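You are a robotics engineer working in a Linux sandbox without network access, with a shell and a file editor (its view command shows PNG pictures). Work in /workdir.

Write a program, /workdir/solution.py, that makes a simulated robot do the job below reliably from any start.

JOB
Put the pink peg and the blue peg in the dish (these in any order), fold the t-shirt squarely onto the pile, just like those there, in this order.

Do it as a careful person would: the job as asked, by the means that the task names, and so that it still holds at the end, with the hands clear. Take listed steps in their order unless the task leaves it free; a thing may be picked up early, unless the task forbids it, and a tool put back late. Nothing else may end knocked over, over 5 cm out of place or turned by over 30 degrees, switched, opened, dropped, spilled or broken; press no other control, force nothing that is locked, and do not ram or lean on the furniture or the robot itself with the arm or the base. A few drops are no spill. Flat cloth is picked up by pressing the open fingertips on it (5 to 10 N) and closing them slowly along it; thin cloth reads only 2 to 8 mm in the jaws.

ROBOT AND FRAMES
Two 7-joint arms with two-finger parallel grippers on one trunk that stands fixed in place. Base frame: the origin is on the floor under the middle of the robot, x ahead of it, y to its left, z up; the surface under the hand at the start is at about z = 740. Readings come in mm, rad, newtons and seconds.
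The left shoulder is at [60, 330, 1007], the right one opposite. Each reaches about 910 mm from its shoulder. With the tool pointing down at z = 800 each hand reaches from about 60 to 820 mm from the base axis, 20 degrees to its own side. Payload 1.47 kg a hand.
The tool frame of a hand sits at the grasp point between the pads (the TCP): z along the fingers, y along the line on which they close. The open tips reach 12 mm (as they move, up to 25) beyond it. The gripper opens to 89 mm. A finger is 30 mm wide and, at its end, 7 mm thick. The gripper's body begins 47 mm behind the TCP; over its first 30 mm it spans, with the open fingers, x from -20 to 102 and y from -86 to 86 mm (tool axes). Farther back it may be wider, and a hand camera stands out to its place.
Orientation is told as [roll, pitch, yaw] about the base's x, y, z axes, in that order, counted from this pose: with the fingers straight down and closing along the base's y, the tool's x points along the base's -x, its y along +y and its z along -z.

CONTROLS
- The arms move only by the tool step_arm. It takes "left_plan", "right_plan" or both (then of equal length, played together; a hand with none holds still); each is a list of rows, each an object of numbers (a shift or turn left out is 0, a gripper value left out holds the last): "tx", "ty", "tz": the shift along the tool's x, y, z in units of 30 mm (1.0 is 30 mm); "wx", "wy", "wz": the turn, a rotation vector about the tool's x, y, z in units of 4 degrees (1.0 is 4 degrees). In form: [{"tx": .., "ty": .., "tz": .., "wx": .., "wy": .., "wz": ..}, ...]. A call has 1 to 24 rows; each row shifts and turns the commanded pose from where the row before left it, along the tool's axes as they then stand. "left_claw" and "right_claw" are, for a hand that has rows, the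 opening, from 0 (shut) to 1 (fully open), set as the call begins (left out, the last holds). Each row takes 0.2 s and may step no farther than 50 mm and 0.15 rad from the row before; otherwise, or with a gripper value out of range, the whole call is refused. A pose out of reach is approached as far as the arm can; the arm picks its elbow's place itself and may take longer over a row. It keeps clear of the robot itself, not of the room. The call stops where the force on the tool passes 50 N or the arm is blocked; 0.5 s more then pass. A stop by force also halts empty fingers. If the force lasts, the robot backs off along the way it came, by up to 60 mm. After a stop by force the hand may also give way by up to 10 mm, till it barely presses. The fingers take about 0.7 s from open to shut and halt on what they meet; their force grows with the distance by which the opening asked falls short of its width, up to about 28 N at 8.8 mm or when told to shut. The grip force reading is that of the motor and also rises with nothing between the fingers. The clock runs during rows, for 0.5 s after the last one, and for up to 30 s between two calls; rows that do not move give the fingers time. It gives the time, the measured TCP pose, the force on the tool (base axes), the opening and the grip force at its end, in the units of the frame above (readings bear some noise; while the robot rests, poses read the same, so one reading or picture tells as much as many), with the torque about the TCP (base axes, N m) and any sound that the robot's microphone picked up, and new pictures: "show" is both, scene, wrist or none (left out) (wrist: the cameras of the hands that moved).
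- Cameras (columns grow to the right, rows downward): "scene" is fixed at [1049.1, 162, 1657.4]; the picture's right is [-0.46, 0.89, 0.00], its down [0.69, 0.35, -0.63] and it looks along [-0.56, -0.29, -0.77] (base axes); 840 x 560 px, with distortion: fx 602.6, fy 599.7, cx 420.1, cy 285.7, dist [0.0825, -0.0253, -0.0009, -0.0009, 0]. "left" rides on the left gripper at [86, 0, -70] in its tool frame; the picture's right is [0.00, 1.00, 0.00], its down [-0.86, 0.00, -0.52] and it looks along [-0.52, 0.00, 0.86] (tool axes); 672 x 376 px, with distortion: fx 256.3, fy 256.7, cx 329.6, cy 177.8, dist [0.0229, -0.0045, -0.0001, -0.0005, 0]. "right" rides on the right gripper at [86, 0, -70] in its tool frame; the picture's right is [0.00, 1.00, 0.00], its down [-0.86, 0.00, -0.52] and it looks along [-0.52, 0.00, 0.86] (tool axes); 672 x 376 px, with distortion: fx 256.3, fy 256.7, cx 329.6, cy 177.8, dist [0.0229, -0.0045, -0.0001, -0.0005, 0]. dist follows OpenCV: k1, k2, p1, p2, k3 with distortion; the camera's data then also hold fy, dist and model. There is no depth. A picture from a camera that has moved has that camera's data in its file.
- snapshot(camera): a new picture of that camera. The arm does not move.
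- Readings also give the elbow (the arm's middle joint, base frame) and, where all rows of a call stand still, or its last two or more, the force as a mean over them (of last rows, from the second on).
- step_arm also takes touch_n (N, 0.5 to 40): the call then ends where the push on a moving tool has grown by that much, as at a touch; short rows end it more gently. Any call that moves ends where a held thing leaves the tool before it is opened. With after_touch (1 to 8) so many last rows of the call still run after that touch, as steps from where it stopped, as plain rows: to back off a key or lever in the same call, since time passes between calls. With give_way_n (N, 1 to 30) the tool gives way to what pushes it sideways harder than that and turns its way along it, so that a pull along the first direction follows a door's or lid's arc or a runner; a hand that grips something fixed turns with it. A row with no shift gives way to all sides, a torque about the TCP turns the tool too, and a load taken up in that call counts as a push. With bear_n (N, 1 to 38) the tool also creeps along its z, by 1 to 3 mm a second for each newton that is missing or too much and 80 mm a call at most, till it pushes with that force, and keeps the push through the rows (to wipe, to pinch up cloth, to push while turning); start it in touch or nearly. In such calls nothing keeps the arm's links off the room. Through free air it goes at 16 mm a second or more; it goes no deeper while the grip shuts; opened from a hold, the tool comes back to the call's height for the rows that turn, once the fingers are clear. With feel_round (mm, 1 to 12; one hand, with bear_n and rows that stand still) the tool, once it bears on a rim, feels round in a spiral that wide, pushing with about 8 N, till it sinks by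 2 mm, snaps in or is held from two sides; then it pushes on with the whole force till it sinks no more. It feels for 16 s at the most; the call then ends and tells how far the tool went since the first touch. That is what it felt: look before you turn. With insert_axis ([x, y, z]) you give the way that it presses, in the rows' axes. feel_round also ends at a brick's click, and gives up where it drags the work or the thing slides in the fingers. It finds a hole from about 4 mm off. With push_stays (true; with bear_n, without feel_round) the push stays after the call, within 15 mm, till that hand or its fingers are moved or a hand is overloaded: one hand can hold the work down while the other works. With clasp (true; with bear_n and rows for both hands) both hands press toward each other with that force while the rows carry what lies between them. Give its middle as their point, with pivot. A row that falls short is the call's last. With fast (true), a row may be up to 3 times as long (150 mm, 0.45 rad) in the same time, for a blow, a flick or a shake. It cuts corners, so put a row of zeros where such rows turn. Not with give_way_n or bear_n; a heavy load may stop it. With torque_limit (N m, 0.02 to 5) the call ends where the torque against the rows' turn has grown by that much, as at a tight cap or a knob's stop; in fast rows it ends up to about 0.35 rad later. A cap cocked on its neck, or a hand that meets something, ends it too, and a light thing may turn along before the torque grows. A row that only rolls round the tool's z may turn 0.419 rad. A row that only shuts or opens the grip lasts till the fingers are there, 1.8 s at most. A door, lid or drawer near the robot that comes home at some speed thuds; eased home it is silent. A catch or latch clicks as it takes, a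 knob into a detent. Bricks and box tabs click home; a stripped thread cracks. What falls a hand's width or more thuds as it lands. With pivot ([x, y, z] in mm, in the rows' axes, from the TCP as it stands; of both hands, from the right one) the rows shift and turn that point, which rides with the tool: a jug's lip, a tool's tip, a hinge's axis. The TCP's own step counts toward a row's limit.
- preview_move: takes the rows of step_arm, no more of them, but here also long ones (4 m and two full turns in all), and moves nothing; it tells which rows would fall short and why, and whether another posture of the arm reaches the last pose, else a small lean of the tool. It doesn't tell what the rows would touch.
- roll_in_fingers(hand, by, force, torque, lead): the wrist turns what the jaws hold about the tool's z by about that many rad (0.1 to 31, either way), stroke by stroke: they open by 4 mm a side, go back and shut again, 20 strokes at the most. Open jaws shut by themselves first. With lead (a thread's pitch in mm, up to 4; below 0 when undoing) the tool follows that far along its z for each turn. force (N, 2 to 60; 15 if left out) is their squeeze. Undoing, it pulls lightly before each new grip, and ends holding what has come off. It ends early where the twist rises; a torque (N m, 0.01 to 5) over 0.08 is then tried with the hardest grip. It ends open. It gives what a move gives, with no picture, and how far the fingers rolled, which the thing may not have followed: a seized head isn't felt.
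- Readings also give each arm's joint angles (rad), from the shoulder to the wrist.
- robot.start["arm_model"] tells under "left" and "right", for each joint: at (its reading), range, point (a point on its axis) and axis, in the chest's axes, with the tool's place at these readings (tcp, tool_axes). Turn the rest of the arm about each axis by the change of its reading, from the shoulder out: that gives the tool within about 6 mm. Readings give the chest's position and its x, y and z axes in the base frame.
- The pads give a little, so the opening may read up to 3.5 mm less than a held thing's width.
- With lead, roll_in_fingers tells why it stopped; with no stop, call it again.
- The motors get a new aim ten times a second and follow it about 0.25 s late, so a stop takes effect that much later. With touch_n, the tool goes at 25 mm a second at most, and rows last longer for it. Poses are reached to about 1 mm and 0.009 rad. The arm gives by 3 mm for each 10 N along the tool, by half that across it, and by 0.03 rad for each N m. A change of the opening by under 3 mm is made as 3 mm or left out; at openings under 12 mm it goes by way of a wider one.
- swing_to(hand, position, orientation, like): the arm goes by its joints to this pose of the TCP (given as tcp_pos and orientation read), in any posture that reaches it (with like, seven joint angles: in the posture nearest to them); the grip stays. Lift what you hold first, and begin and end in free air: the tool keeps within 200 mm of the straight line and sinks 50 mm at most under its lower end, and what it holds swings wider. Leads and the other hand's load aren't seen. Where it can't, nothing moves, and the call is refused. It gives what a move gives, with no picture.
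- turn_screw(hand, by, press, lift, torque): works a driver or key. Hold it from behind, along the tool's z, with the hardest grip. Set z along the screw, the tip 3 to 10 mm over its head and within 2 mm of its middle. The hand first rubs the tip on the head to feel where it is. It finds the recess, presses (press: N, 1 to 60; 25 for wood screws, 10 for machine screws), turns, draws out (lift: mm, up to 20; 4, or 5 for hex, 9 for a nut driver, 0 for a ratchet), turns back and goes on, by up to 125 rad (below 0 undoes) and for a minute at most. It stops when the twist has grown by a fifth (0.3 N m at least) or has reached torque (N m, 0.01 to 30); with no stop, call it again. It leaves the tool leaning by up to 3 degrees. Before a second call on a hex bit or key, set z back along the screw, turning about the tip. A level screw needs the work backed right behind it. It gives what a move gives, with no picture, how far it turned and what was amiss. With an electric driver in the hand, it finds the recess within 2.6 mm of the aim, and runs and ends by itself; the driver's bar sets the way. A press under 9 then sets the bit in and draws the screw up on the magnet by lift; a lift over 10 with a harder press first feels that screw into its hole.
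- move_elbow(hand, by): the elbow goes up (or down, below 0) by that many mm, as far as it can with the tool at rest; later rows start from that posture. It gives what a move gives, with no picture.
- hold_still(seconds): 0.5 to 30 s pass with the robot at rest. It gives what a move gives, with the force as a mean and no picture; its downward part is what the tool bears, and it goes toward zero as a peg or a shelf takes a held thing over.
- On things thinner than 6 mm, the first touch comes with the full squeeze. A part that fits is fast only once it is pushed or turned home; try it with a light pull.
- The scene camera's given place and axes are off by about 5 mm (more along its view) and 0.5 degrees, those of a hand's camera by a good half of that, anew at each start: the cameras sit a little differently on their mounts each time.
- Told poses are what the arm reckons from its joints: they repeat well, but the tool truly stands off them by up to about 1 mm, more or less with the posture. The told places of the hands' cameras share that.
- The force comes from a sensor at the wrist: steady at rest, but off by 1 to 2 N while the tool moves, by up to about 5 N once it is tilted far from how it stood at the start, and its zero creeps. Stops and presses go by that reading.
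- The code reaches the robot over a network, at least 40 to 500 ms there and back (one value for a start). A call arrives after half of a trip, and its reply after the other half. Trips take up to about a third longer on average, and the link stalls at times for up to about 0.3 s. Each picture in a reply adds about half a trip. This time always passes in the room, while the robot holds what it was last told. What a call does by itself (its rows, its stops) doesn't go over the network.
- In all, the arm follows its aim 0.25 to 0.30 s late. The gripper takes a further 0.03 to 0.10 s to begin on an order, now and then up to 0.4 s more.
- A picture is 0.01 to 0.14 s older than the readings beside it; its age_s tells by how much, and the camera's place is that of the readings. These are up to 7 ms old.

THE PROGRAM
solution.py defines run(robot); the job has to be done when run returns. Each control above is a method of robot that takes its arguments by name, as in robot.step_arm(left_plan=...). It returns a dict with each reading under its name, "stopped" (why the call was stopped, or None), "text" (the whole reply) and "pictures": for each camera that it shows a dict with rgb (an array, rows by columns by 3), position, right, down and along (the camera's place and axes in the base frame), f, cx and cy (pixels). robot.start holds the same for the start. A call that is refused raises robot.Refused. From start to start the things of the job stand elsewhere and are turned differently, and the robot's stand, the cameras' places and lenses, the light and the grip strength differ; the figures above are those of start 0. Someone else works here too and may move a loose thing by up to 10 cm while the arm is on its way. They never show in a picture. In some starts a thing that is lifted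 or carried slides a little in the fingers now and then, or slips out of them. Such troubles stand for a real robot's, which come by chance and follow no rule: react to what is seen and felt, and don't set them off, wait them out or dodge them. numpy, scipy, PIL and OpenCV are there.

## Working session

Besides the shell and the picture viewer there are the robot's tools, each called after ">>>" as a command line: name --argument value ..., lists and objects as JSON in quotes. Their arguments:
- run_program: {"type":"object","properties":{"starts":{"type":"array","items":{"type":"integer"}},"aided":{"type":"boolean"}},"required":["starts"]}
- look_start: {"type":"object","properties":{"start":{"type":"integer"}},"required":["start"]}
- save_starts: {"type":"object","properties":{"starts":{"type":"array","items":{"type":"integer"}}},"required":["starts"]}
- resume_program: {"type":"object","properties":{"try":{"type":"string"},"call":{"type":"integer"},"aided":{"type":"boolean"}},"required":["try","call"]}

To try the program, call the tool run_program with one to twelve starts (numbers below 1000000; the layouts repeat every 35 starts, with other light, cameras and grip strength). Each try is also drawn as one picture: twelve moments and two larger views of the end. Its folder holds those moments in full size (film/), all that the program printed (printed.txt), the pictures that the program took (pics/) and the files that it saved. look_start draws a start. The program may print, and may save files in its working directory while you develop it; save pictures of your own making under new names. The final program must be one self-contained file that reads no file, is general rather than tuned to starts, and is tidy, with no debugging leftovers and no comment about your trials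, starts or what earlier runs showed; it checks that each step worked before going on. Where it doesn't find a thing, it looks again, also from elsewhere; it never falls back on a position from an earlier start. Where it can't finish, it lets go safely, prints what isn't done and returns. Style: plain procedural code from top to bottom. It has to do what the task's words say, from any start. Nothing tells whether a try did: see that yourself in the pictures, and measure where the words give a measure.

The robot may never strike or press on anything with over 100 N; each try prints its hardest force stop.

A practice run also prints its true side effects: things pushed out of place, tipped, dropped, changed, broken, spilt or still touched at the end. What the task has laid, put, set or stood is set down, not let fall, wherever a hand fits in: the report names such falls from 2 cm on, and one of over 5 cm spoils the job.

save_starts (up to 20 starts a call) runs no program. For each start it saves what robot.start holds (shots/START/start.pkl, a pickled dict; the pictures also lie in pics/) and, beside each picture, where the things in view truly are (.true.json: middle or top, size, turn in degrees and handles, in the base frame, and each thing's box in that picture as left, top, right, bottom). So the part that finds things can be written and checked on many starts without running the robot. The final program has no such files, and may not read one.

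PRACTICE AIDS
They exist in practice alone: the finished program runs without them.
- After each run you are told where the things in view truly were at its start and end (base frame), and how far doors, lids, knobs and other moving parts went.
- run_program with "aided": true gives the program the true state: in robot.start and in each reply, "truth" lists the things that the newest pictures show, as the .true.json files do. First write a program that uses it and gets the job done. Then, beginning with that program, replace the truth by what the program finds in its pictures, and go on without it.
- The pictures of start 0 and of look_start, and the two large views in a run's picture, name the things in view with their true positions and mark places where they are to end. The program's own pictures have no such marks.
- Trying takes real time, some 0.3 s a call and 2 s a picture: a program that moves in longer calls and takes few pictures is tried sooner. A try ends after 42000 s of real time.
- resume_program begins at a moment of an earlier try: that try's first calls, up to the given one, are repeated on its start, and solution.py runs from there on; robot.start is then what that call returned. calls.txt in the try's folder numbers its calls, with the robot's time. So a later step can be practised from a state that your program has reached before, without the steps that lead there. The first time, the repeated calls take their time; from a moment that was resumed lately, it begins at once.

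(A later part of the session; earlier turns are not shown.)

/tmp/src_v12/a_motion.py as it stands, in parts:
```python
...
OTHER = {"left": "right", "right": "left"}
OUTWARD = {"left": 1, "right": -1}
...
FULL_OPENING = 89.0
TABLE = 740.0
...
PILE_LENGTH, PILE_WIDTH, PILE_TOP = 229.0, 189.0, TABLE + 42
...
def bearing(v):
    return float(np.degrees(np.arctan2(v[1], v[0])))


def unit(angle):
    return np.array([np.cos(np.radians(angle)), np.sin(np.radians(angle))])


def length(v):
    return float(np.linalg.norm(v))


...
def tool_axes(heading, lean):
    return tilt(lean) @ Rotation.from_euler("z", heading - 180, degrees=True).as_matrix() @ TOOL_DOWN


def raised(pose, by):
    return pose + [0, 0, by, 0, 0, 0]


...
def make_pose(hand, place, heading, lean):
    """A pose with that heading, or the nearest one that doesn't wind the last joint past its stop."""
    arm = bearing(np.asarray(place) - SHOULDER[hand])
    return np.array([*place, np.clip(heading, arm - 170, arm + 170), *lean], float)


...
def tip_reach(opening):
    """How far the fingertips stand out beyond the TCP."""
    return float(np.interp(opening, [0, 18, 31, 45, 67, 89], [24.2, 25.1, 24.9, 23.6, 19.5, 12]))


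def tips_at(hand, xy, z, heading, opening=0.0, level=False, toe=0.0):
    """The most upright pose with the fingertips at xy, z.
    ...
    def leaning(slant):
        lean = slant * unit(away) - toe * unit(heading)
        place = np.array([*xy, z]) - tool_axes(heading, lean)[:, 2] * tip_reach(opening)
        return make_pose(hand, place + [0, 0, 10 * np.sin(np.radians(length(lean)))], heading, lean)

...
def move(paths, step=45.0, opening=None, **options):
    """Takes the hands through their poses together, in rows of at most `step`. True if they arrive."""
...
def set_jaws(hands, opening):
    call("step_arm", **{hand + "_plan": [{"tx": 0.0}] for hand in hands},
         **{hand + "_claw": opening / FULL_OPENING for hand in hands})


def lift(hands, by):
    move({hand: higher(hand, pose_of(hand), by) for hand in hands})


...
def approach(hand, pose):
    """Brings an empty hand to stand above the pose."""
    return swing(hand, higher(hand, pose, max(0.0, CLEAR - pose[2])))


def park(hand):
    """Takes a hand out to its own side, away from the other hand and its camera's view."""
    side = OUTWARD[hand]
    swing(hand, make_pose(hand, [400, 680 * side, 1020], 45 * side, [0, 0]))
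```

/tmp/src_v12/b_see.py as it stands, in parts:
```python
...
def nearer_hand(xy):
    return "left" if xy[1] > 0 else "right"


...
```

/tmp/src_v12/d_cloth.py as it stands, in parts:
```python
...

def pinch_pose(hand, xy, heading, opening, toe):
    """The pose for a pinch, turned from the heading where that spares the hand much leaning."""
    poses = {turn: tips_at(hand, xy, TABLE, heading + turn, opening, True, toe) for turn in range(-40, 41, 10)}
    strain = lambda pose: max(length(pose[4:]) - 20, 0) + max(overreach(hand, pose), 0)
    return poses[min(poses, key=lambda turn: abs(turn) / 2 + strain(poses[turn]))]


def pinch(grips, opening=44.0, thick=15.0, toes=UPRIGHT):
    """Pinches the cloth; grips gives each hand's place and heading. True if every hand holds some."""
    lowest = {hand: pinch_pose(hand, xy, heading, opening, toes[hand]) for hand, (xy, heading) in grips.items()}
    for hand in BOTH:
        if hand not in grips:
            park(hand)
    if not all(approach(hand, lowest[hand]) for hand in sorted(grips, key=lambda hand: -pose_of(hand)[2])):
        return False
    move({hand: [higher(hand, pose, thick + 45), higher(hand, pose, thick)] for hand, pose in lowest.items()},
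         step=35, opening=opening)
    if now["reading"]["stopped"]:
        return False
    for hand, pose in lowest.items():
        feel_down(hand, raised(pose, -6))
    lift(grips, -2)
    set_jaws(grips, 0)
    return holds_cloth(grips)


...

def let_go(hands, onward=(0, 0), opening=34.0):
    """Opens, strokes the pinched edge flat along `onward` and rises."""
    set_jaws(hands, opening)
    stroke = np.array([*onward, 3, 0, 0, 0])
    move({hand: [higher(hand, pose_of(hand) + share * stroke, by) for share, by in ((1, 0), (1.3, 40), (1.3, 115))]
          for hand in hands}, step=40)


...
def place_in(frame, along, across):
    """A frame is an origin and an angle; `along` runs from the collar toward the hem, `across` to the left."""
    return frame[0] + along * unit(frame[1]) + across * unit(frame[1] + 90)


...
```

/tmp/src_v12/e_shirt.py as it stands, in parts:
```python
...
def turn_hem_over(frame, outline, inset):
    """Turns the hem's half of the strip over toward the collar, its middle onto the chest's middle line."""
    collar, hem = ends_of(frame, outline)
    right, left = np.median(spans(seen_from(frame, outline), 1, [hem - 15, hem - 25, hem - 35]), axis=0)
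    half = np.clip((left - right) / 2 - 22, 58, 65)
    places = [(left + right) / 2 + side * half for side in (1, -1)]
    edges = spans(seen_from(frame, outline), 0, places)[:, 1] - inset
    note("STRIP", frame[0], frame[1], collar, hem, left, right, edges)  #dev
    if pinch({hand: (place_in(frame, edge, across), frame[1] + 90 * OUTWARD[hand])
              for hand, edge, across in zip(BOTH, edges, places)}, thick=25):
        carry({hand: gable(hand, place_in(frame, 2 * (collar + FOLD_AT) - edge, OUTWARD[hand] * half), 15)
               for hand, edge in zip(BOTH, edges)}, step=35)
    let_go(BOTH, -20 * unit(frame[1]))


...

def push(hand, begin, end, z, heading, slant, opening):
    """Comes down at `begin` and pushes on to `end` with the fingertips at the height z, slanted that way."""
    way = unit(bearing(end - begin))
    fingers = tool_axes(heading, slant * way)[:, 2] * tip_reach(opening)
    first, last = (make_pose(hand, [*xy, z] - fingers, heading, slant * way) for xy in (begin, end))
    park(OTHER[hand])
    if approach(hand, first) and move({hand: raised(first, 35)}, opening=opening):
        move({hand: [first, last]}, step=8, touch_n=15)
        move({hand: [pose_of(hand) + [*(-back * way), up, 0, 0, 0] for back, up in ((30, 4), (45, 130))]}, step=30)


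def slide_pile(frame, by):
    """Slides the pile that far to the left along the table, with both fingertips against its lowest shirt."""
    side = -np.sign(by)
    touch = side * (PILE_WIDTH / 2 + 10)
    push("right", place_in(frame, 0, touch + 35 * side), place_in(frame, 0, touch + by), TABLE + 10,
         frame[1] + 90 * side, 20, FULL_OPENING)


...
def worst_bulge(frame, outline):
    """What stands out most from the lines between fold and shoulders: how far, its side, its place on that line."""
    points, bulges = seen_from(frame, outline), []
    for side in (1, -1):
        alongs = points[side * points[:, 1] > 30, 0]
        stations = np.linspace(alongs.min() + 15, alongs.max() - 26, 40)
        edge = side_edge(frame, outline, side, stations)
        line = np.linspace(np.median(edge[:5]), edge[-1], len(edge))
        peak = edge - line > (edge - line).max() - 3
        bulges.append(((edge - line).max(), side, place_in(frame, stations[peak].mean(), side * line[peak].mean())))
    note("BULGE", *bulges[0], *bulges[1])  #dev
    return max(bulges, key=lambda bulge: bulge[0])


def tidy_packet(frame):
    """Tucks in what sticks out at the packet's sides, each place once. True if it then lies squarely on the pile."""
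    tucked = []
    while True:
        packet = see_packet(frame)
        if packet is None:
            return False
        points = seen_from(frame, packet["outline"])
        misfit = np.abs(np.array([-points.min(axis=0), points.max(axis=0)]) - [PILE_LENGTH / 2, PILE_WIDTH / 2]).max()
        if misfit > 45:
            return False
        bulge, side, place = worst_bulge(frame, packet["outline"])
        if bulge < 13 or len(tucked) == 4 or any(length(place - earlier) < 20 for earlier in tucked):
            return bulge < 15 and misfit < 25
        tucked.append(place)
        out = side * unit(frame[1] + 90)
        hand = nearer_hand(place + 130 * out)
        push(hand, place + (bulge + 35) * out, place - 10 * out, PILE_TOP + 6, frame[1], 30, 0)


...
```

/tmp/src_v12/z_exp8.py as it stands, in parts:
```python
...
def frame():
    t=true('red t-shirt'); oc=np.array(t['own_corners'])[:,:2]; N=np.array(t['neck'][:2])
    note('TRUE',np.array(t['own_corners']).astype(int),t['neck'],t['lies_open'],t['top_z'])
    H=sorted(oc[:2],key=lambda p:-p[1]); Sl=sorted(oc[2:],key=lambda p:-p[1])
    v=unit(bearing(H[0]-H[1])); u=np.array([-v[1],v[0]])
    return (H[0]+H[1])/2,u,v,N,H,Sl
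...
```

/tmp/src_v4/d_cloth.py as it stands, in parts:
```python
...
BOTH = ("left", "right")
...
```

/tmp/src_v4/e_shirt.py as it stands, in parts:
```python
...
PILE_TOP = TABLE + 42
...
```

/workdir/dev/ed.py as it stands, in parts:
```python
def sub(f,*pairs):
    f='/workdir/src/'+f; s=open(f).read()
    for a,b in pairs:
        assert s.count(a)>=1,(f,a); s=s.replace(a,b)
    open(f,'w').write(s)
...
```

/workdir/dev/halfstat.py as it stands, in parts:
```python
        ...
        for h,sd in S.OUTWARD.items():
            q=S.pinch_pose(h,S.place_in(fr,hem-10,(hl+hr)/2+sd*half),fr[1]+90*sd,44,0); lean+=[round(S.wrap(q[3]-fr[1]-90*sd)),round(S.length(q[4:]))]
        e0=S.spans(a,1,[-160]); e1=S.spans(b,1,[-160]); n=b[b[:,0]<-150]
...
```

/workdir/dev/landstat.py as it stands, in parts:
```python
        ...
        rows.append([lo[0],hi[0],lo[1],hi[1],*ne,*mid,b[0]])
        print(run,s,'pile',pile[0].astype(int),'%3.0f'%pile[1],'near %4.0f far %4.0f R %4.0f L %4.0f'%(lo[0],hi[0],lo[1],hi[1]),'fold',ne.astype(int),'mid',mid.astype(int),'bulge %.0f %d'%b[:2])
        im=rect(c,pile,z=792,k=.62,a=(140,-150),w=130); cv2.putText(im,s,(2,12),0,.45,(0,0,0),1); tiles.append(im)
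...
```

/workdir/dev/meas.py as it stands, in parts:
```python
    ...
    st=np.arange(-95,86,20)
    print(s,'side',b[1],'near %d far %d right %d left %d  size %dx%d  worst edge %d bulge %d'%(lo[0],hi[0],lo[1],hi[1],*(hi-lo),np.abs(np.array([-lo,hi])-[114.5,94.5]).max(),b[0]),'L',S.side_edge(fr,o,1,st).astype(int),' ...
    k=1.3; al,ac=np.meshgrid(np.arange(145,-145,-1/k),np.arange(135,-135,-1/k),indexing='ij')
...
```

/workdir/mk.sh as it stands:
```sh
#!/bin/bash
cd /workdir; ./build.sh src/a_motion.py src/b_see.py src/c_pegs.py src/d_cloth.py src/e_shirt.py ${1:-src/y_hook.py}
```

View /workdir/viz/a.jpg

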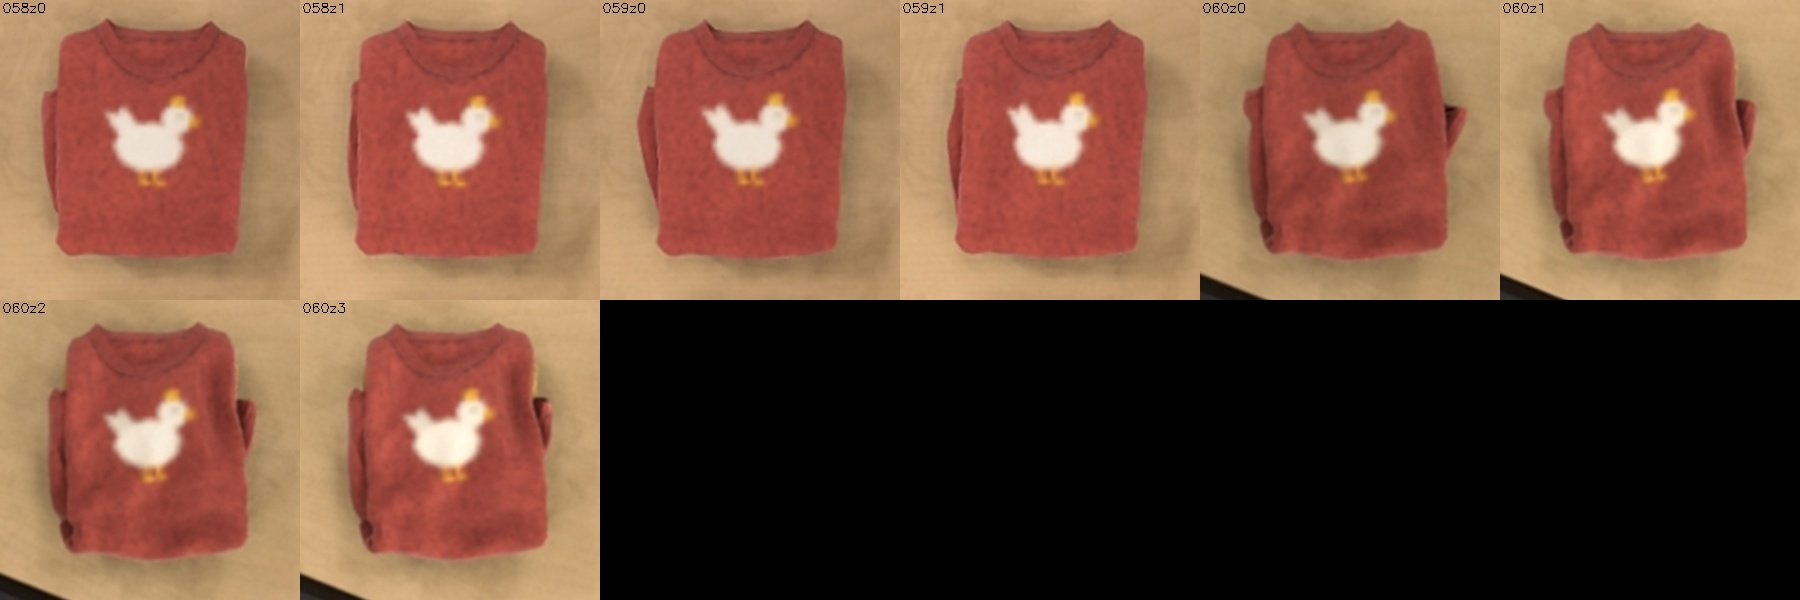

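```bash
cd /workdir
PYTHONPATH=dev python - <<'EOF'
from ed import *
sub('d_cloth.py',
('''def pinch_pose(hand, xy, heading, opening, toe):
    """The pose for a pinch, turned from the heading where that spares the hand much leaning."""
    poses = {turn: tips_at(hand, xy, TABLE, heading + turn, opening, True, toe) for turn in range(-40, 41, 10)}
''','''def pinch_pose(hand, xy, heading, opening, toe, crowded):
    """The pose for a pinch, turned from the heading where that spares the hand much leaning.

    Close beside the other hand, it turns only the way that leaves room between the two.
    """
    turns = [turn for turn in range(-40, 41, 10) if not crowded or turn * OUTWARD[hand] >= 0]
    poses = {turn: tips_at(hand, xy, TABLE, heading + turn, opening, True, toe) for turn in turns}
'''),
('''    lowest = {hand: pinch_pose(hand, xy, heading, opening, toes[hand]) for hand, (xy, heading) in grips.items()}
''','''    crowded = len(grips) == 2 and length(grips["left"][0] - grips["right"][0]) < 200
    lowest = {hand: pinch_pose(hand, *grips[hand], opening, toes[hand], crowded) for hand in grips}
'''),
('''def let_go(hands, onward=(0, 0), opening=34.0):
    """Opens, strokes the pinched edge flat along `onward` and rises."""
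    set_jaws(hands, opening)
''','''def let_go(hands, onward=(0, 0), opening=34.0, rise=0.0):
    """Opens, strokes the pinched edge flat along `onward` and leaves upward.

    A `rise` before the stroke frees a finger that a corner of the cloth has curled round.
    """
    set_jaws(hands, opening)
    if rise:
        lift(hands, rise)
'''))
sub('e_shirt.py',
('np.clip((left - right) / 2 - 22, 58, 65)','np.clip((left - right) / 2 - 20, 58, 70)'),
('''               for hand, edge in zip(BOTH, edges)}, step=35)
    let_go(BOTH, -20 * unit(frame[1]))''','''               for hand, edge in zip(BOTH, edges)}, step=35)
    let_go(BOTH, -20 * unit(frame[1]), rise=30)'''),
('''def push(hand, begin, end, z, heading, slant, opening):
    """Comes down at `begin` and pushes on to `end` with the fingertips at the height z, slanted that way."""
    way = unit(bearing(end - begin))
    fingers = tool_axes(heading, slant * way)[:, 2] * tip_reach(opening)
    first, last = (make_pose(hand, [*xy, z] - fingers, heading, slant * way) for xy in (begin, end))
    park(OTHER[hand])
    if approach(hand, first) and move({hand: raised(first, 35)}, opening=opening):
        move({hand: [first, last]}, step=8, touch_n=15)
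''','''def push(hand, route, heading, slant, opening):
    """Comes down at the route's first point and pushes the fingertips along it, slanted that way."""
    way = unit(bearing(np.subtract(route[-1], route[0])))
    fingers = tool_axes(heading, slant * way)[:, 2] * tip_reach(opening)
    poses = [make_pose(hand, point - fingers, heading, slant * way) for point in route]
    park(OTHER[hand])
    if approach(hand, poses[0]) and move({hand: raised(poses[0], 35)}, opening=opening):
        move({hand: poses}, step=8, touch_n=15)
'''),
('''    push("right", place_in(frame, 0, touch + 35 * side), place_in(frame, 0, touch + by), TABLE + 10,
         frame[1] + 90 * side, 20, FULL_OPENING)
''','''    route = [[*place_in(frame, 0, across), TABLE + 10] for across in (touch + 35 * side, touch + by)]
    push("right", route, frame[1] + 90 * side, 20, FULL_OPENING)
'''),
('''    """What stands out most from the lines between fold and shoulders: how far, its side, its place on that line."""''',
 '''    """What stands out most from the lines between fold and shoulders: how far, and where (along, across) on them."""'''),
('''        peak = edge - line > (edge - line).max() - 3
        bulges.append(((edge - line).max(), side, place_in(frame, stations[peak].mean(), side * line[peak].mean())))
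''','''        peak = stations[edge - line > (edge - line).max() - 4]
        along = max(peak.mean(), peak.max() - 8)
        bulges.append(((edge - line).max(), np.array([along, side * np.interp(along, stations, line)])))
'''),
('''def tidy_packet(frame):''','''def tuck_in(frame, place, bulge):
    """Scoops up what hangs over the pile's rim beside that place and pushes it in under the chest."""
    side, line, rim = np.sign(place[1]), abs(place[1]), max(PILE_WIDTH / 2, abs(place[1]))
    route = [[*place_in(frame, place[0], side * across), PILE_TOP + up]
             for across, up in ((max(line + bulge, rim) + 35, -12), (rim + 8, -12), (rim + 2, 6), (line - 12, 6))]
    push(nearer_hand(place_in(frame, place[0], side * (line + 130))), route, frame[1], 25, 0)


def tidy_packet(frame):'''),
('''        bulge, side, place = worst_bulge(frame, packet["outline"])''','''        bulge, place = worst_bulge(frame, packet["outline"])'''),
('''        out = side * unit(frame[1] + 90)
        hand = nearer_hand(place + 130 * out)
        push(hand, place + (bulge + 35) * out, place - 10 * out, PILE_TOP + 6, frame[1], 30, 0)
''','''        tuck_in(frame, place, bulge)
'''))
EOF
sed -i "s/'side',b\[1\],/'side',int(np.sign(b[1][1])),/" dev/meas.py; sed -i "s/'bulge %.0f %d'%b\[:2\]/'bulge %.0f %d'%(b[0],np.sign(b[1][1]))/" dev/landstat.py; sed -i "s/fr\[1\]+90\*sd,44,0)/fr[1]+90*sd,44,0,True)/" dev/halfstat.py; grep -n worst_bulge dev/*.py | cut -c1-140
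./mk.sh; for s in 1053 1064 1075; do K=0 python dev/replay.py 019 $s; done; T="STRIP" python dev/rep2.py 032 1389 1392;  grep -A3 STRIP /tmp/fake_start1389/log.txt | head -4; tail -22 /tmp/fake_start1392/log.txt | cut -c1-170
```

```text
dev/bulge2.py:13:    print(n,*r,'old %d'%S.worst_bulge(fr,o)[0])
dev/landstat.py:17:        ne=S.spans(pts,0,[60,0,-60])[:,0]; mid=S.spans(pts,1,[-80,0,60]).mean(1); b=S.worst_bulge(pile,p['outline'])
dev/meas.py:11:    lo,hi=pts.min(0),pts.max(0); b=S.worst_bulge(fr,o)
built
Not done with the t-shirt: laying it squarely on the pile failed.
Not done with the t-shirt: folding it in half failed.
== 1389
STRIP [522.2, -29.0] 28.2 -217.4 225.8 85.7 -87.6 [221.1, 211.2]
STRIP [522.3, -29.1] 27.9 -217.3 225.7 86.9 -86.2 [213.8, 204.3]
STRIP [522.1, -28.9] 28.1 -217.4 225.7 85.7 -87.0 [206.7, 196.2]
Not done with the t-shirt: laying it squarely on the pile failed.
== 1392
STRIP [486.3, 74.8] 0.8 -215.1 225.5 102.1 -73.7 [215.0, 215.0]
STRIP [522.2, -29.0] 28.2 -217.4 225.8 85.7 -87.6 [221.1, 211.2]
#112 swin t=89.4 real=0  
#113 swin t=89.4 real=0  
#114 step t=90.9 real=0 l [686, 133, 789, 118, 0, 0] F[0.0, 0.0, 0.0] w44.0 r [738, 1, 791, -102, 5, 24] F[0.0, 0.0, 0.0] w44.0  
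#132 snap t=109.7 real=0  PIC
#133 step t=112.8 real=0 l [266, -234, 828, 84, -2, -17] F[0.0, 0.0, 0.0] w4 r [261, -340, 828, -96, -13, 17] F[0.0, 0.0, 0.0] w4  
#134 step t=113.5 real=0 l [266, -234, 828, 84, -2, -17] F[0.0, 0.0, 0.0] w44.0 r [261, -340, 828, -96, -13, 17] F[0.0, 0.0, 0.0] w44.0  
#135 step t=115.0 real=0 l [240, -232, 947, 84, -2, -17] F[0.0, 0.0, 0.0] w44.0 r [235, -337, 947, -96, -13, 17] F[0.0, 0.0, 0.0] w44.0  
#136 swin t=115.0 real=0  
#137 swin t=115.0 real=0  
#138 step t=115.7 real=0 r [290, -296, 1140, 0, 31, 0] F[0.0, 0.0, 0.0] w89.0  
#139 snap t=115.7 real=0  PIC
LOOK pile 11 [[554, -377, 741], [627, -372, 741], [679, -476, 741], [582, -297, 741]] [716, -402, 745] 0.2 851.0
END [-121.9, -112.0] [109.9, 80.1] [-94, -98, -102, -106, -108, -110, -110, -106] [78, 76, 78, 78, 78, 78, 78, 74] 851.0 [349.0, -295.0, 771.0] -97.0
BULGE 7.6 [45.9, 72.3] 32.5 [51.9, -77.0]
#140 swin t=115.7 real=0  
#141 step t=116.6 real=0 r [381, -455, 827, -6, 3, 25] F[0.0, 0.0, 0.0] w4  
#142 step t=120.7 real=0 r [389, -376, 810, -6, 3, 25] F[0.0, 0.0, 0.0] w4  
#143 step t=122.6 real=0 r [384, -421, 940, -6, 3, 25] F[0.0, 0.0, 0.0] w4  
#144 swin t=122.6 real=0  
#145 step t=123.3 real=0 r [290, -296, 1140, 0, 31, 0] F[0.0, 0.0, 0.0] w89.0  
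#146 snap t=123.3 real=0  PIC
LOOK pile 12 [[554, -377, 741], [627, -372, 741], [679, -476, 741], [582, -297, 741]] [716, -402, 745] 0.2 851.0
END [-127.1, -96.2] [107.8, 93.8] [-88, -90, -94, -96, -94, -94, -94, -88] [84, 86, 90, 90, 92, 92, 92, 88] 851.0 [349.0, -295.0, 771.0] -97.0
BULGE 7.3 [37.7, 86.8] 32.2 [53.2, -60.3]
#147 swin t=123.3 real=0  
```

```bash
cd /workdir && cat final.sh && ./final.sh && wc -l solution.py && python -c "import ast;ast.parse(open('solution.py').read())" && sed -n 1,200p solution.py
```

```text
#!/bin/bash
cd /workdir; python - <<'PY'
import re
s='\n\n'.join(''.join(l for l in open('src/'+f) if not l.rstrip().endswith('#dev')).strip('\n')+'\n' for f in ('a_motion.py','b_see.py','c_pegs.py','d_cloth.py','e_shirt.py'))
s=re.sub(r'\n{4,}','\n\n\n',s)
open('solution.py','w').write(s)
PY
python -m py_compile solution.py && wc -l solution.py
1113 solution.py
1113 solution.py
"""Puts both pegs in the dish, then spreads the t-shirt, folds it and lays it on the pile.

Lengths are in mm and angles in degrees, in the base frame. A pose is the vector
[x, y, z, heading, lean_x, lean_y]: the TCP, the direction in which the hand's camera
stands out, and how far the fingers lean away from straight down.
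"""
import cv2
import numpy as np
from scipy import stats
from scipy.spatial.transform import Rotation

BOTH = ("left", "right")
OTHER = {"left": "right", "right": "left"}
OUTWARD = {"left": 1, "right": -1}
UPRIGHT = {"left": 0.0, "right": 0.0}
SHOULDER = {"left": np.array([60.0, 330.0, 1007.0]), "right": np.array([60.0, -330.0, 1007.0])}
UPPER_ARM, FOREARM, WRIST_REACH = 297.7, 351.2, 624.0
TOOL_DOWN = np.diag([-1.0, 1.0, -1.0])
FULL_OPENING = 89.0

TABLE = 740.0
CLEAR = TABLE + 165                     # a hand passes over everything on the table at this height
NEAR_LIMIT = 265.0                      # no cloth is laid nearer to the robot
CELL, CORNER, MAP_SIZE = 2.0, np.array([150.0, -1000.0]), (450, 1100)  # the grid of the table's maps

PILE_LENGTH, PILE_WIDTH, PILE_TOP = 229.0, 189.0, TABLE + 42
BODY_HALF = 160.0                       # half the width of the spread shirt's body
INSET = 9.0                             # how far inside its tip a sleeve is pinched
CREASE, HEM_CREASE = 89.0, 70.0         # the side creases' distance from the middle line
FOLD_AT = 237.0                         # the cross fold's distance from the collar
GRIP_HALF, TOE = 46.0, 11.0             # half the hands' distance on the packet, and their lean toward each other
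TOE_IN = 6.0                            # their further lean, which keeps the hanging flaps shut

PEG_GRIPS = [(35, 3), (35, 3), (26, 5), (26, 8), (35, 3)]  # opening and push; narrow ones fit beside the other peg
PACKET_GRIPS = [(44, 3.6), (52, 3.6), (52, 0.8)]           # opening, and the least thickness to be held

now = {}                                # the robot, its latest readings, and where the dish and the pegs were seen


# ---------------------------------------------------------------- geometry

def wrap(angle):
    return (angle + 180) % 360 - 180


def bearing(v):
    return float(np.degrees(np.arctan2(v[1], v[0])))


def unit(angle):
    return np.array([np.cos(np.radians(angle)), np.sin(np.radians(angle))])


def length(v):
    return float(np.linalg.norm(v))


def corner_angle(a, b, opposite):
    """A triangle's angle between its sides a and b, in rad."""
    return np.arccos((a ** 2 + b ** 2 - opposite ** 2) / (2 * a * b))


def tilt(lean):
    return Rotation.from_rotvec([lean[1], -lean[0], 0], degrees=True).as_matrix()


def tool_axes(heading, lean):
    return tilt(lean) @ Rotation.from_euler("z", heading - 180, degrees=True).as_matrix() @ TOOL_DOWN


def raised(pose, by):
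    return pose + [0, 0, by, 0, 0, 0]


# ---------------------------------------------------------------- moving

def call(name, **arguments):
    """Calls one of the robot's controls and keeps its readings. A refusal counts as a stop."""
    try:
        reply = getattr(now["robot"], name)(**arguments)
    except now["robot"].Refused as refusal:
        return {"stopped": str(refusal)}
    if "left_tcp_pos" in reply:
        now["reading"] = reply
    return reply


def force_on(hand):
    return np.array(now["reading"][hand + "_wrist_force"], float)


def opening_of(hand):
    return now["reading"][hand + "_gripper_width"]


def pose_of(hand):
    """The measured pose, its heading unwound as the last joint stands."""
    reading = now["reading"]
    place = np.array(reading[hand + "_tcp_pos"], float)
    axes = Rotation.from_euler("xyz", reading[hand + "_orientation"]).as_matrix() @ TOOL_DOWN
    slant = np.degrees(np.arccos(np.clip(-axes[2, 2], -1, 1)))
    lean = slant * unit(bearing(axes[:, 2]))
    heading = bearing((tilt(lean).T @ axes)[:, 0])
    wound = bearing(place - SHOULDER[hand]) + OUTWARD[hand] * np.degrees(reading[hand + "_joint angles"][6])
    return np.array([*place, wound + wrap(heading - wound), *lean])


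def make_pose(hand, place, heading, lean):
    """A pose with that heading, or the nearest one that doesn't wind the last joint past its stop."""
    arm = bearing(np.asarray(place) - SHOULDER[hand])
    return np.array([*place, np.clip(heading, arm - 170, arm + 170), *lean], float)


def wrist_of(hand, pose):
    """The wrist's distance out from the shoulder and its height over it."""
    fingers = tilt(pose[4:]) @ [0, 0, -1]
    flange = pose[:3] - 247 * fingers - SHOULDER[hand]
    aside = flange - (flange @ fingers) * fingers
    wrist = flange - 76 * aside / length(aside)
    return length(wrist[:2]), wrist[2]


def overreach(hand, pose):
    """How far the wrist would be beyond the arm's reach (below 0: within it)."""
    return np.hypot(*wrist_of(hand, pose)) - WRIST_REACH


def cramp(hand, pose):
    """How much too close the wrist would come to the shoulder's axis (below 0: far enough)."""
    out, up = wrist_of(hand, pose)
    return 165 + 0.3 * max(0.0, up) - out


def higher(hand, pose, by):
    """The pose raised, and leaning farther out where the arm would not reach it otherwise."""
    pose = raised(pose, by)
    while overreach(hand, pose) > 5 and length(pose[4:]) < 75:
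        pose[4:] += 2 * unit(bearing(pose[:3] - SHOULDER[hand]))
    return pose


def plain_posture(hand, pose):
    """Joint angles for the pose with the elbow straight above the arm's line."""
    out, up = wrist_of(hand, pose)
    span = min(np.hypot(out, up), UPPER_ARM + FOREARM - 1)
    arm = bearing(pose[:3] - SHOULDER[hand])
    shoulder = np.arctan2(out, up) - 0.177 - corner_angle(UPPER_ARM, span, FOREARM)
    elbow = 3.542 - corner_angle(UPPER_ARM, FOREARM, span)
    wrist = np.pi - shoulder - elbow - np.radians(pose[4:] @ unit(arm))
    side = OUTWARD[hand]
    return [float(q) for q in (-side * np.radians(arm), shoulder, 0, elbow, 0, wrist, side * np.radians(pose[3] - arm))]


def tip_reach(opening):
    """How far the fingertips stand out beyond the TCP."""
    return float(np.interp(opening, [0, 18, 31, 45, 67, 89], [24.2, 25.1, 24.9, 23.6, 19.5, 12]))


def tips_at(hand, xy, z, heading, opening=0.0, level=False, toe=0.0):
    """The most upright pose with the fingertips at xy, z.

    `level` keeps both tips equally high; `toe` leans the fingers away from the camera's side.
    """
    away = bearing(np.asarray(xy) - SHOULDER[hand][:2])
    if level:
        away = heading if abs(wrap(heading - away)) < 90 else heading + 180

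    def leaning(slant):
        lean = slant * unit(away) - toe * unit(heading)
        place = np.array([*xy, z]) - tool_axes(heading, lean)[:, 2] * tip_reach(opening)
        return make_pose(hand, place + [0, 0, 10 * np.sin(np.radians(length(lean)))], heading, lean)

    if cramp(hand, leaning(0)) > 0:
        fault, slants = cramp, np.arange(0, -36, -2.5)
    else:
        fault, slants = overreach, np.arange(0, 56 if z < TABLE + 150 else 76, 2.5)
    return min(map(leaning, slants), key=lambda pose: max(0.0, fault(hand, pose)))


def jaw_heading(hand, xy, closing, near=None):
    """Of the two headings that close the jaws along `closing`, the one nearer to `near` or to the arm's line."""
    if near is None:
        near = bearing(np.asarray(xy) - SHOULDER[hand][:2])
    return near + wrap(2 * (closing + 90 - near)) / 2


def move(paths, step=45.0, opening=None, **options):
    """Takes the hands through their poses together, in rows of at most `step`. True if they arrive."""
    paths = {hand: np.atleast_2d(path) for hand, path in paths.items()}
    stations = {hand: [pose_of(hand)] for hand in paths}
    for hand in paths:
        if force_on(hand)[2] > 2.5:
            stations[hand][0][2] -= 0.3 * force_on(hand)[2]  # rows begin at the aim, which lies below a pressing hand
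    for goals in zip(*paths.values()):
        legs = [goal - stations[hand][-1] for hand, goal in zip(paths, goals)]
        count = max(max(length(leg[:3]) / step, (abs(leg[3]) + length(leg[4:])) / 7.8) for leg in legs)
        count = max(1, int(np.ceil(count)))
        for hand, leg in zip(paths, legs):
            begin = stations[hand][-1]
            stations[hand] += [begin + leg * k / count for k in range(1, count + 1)]
```

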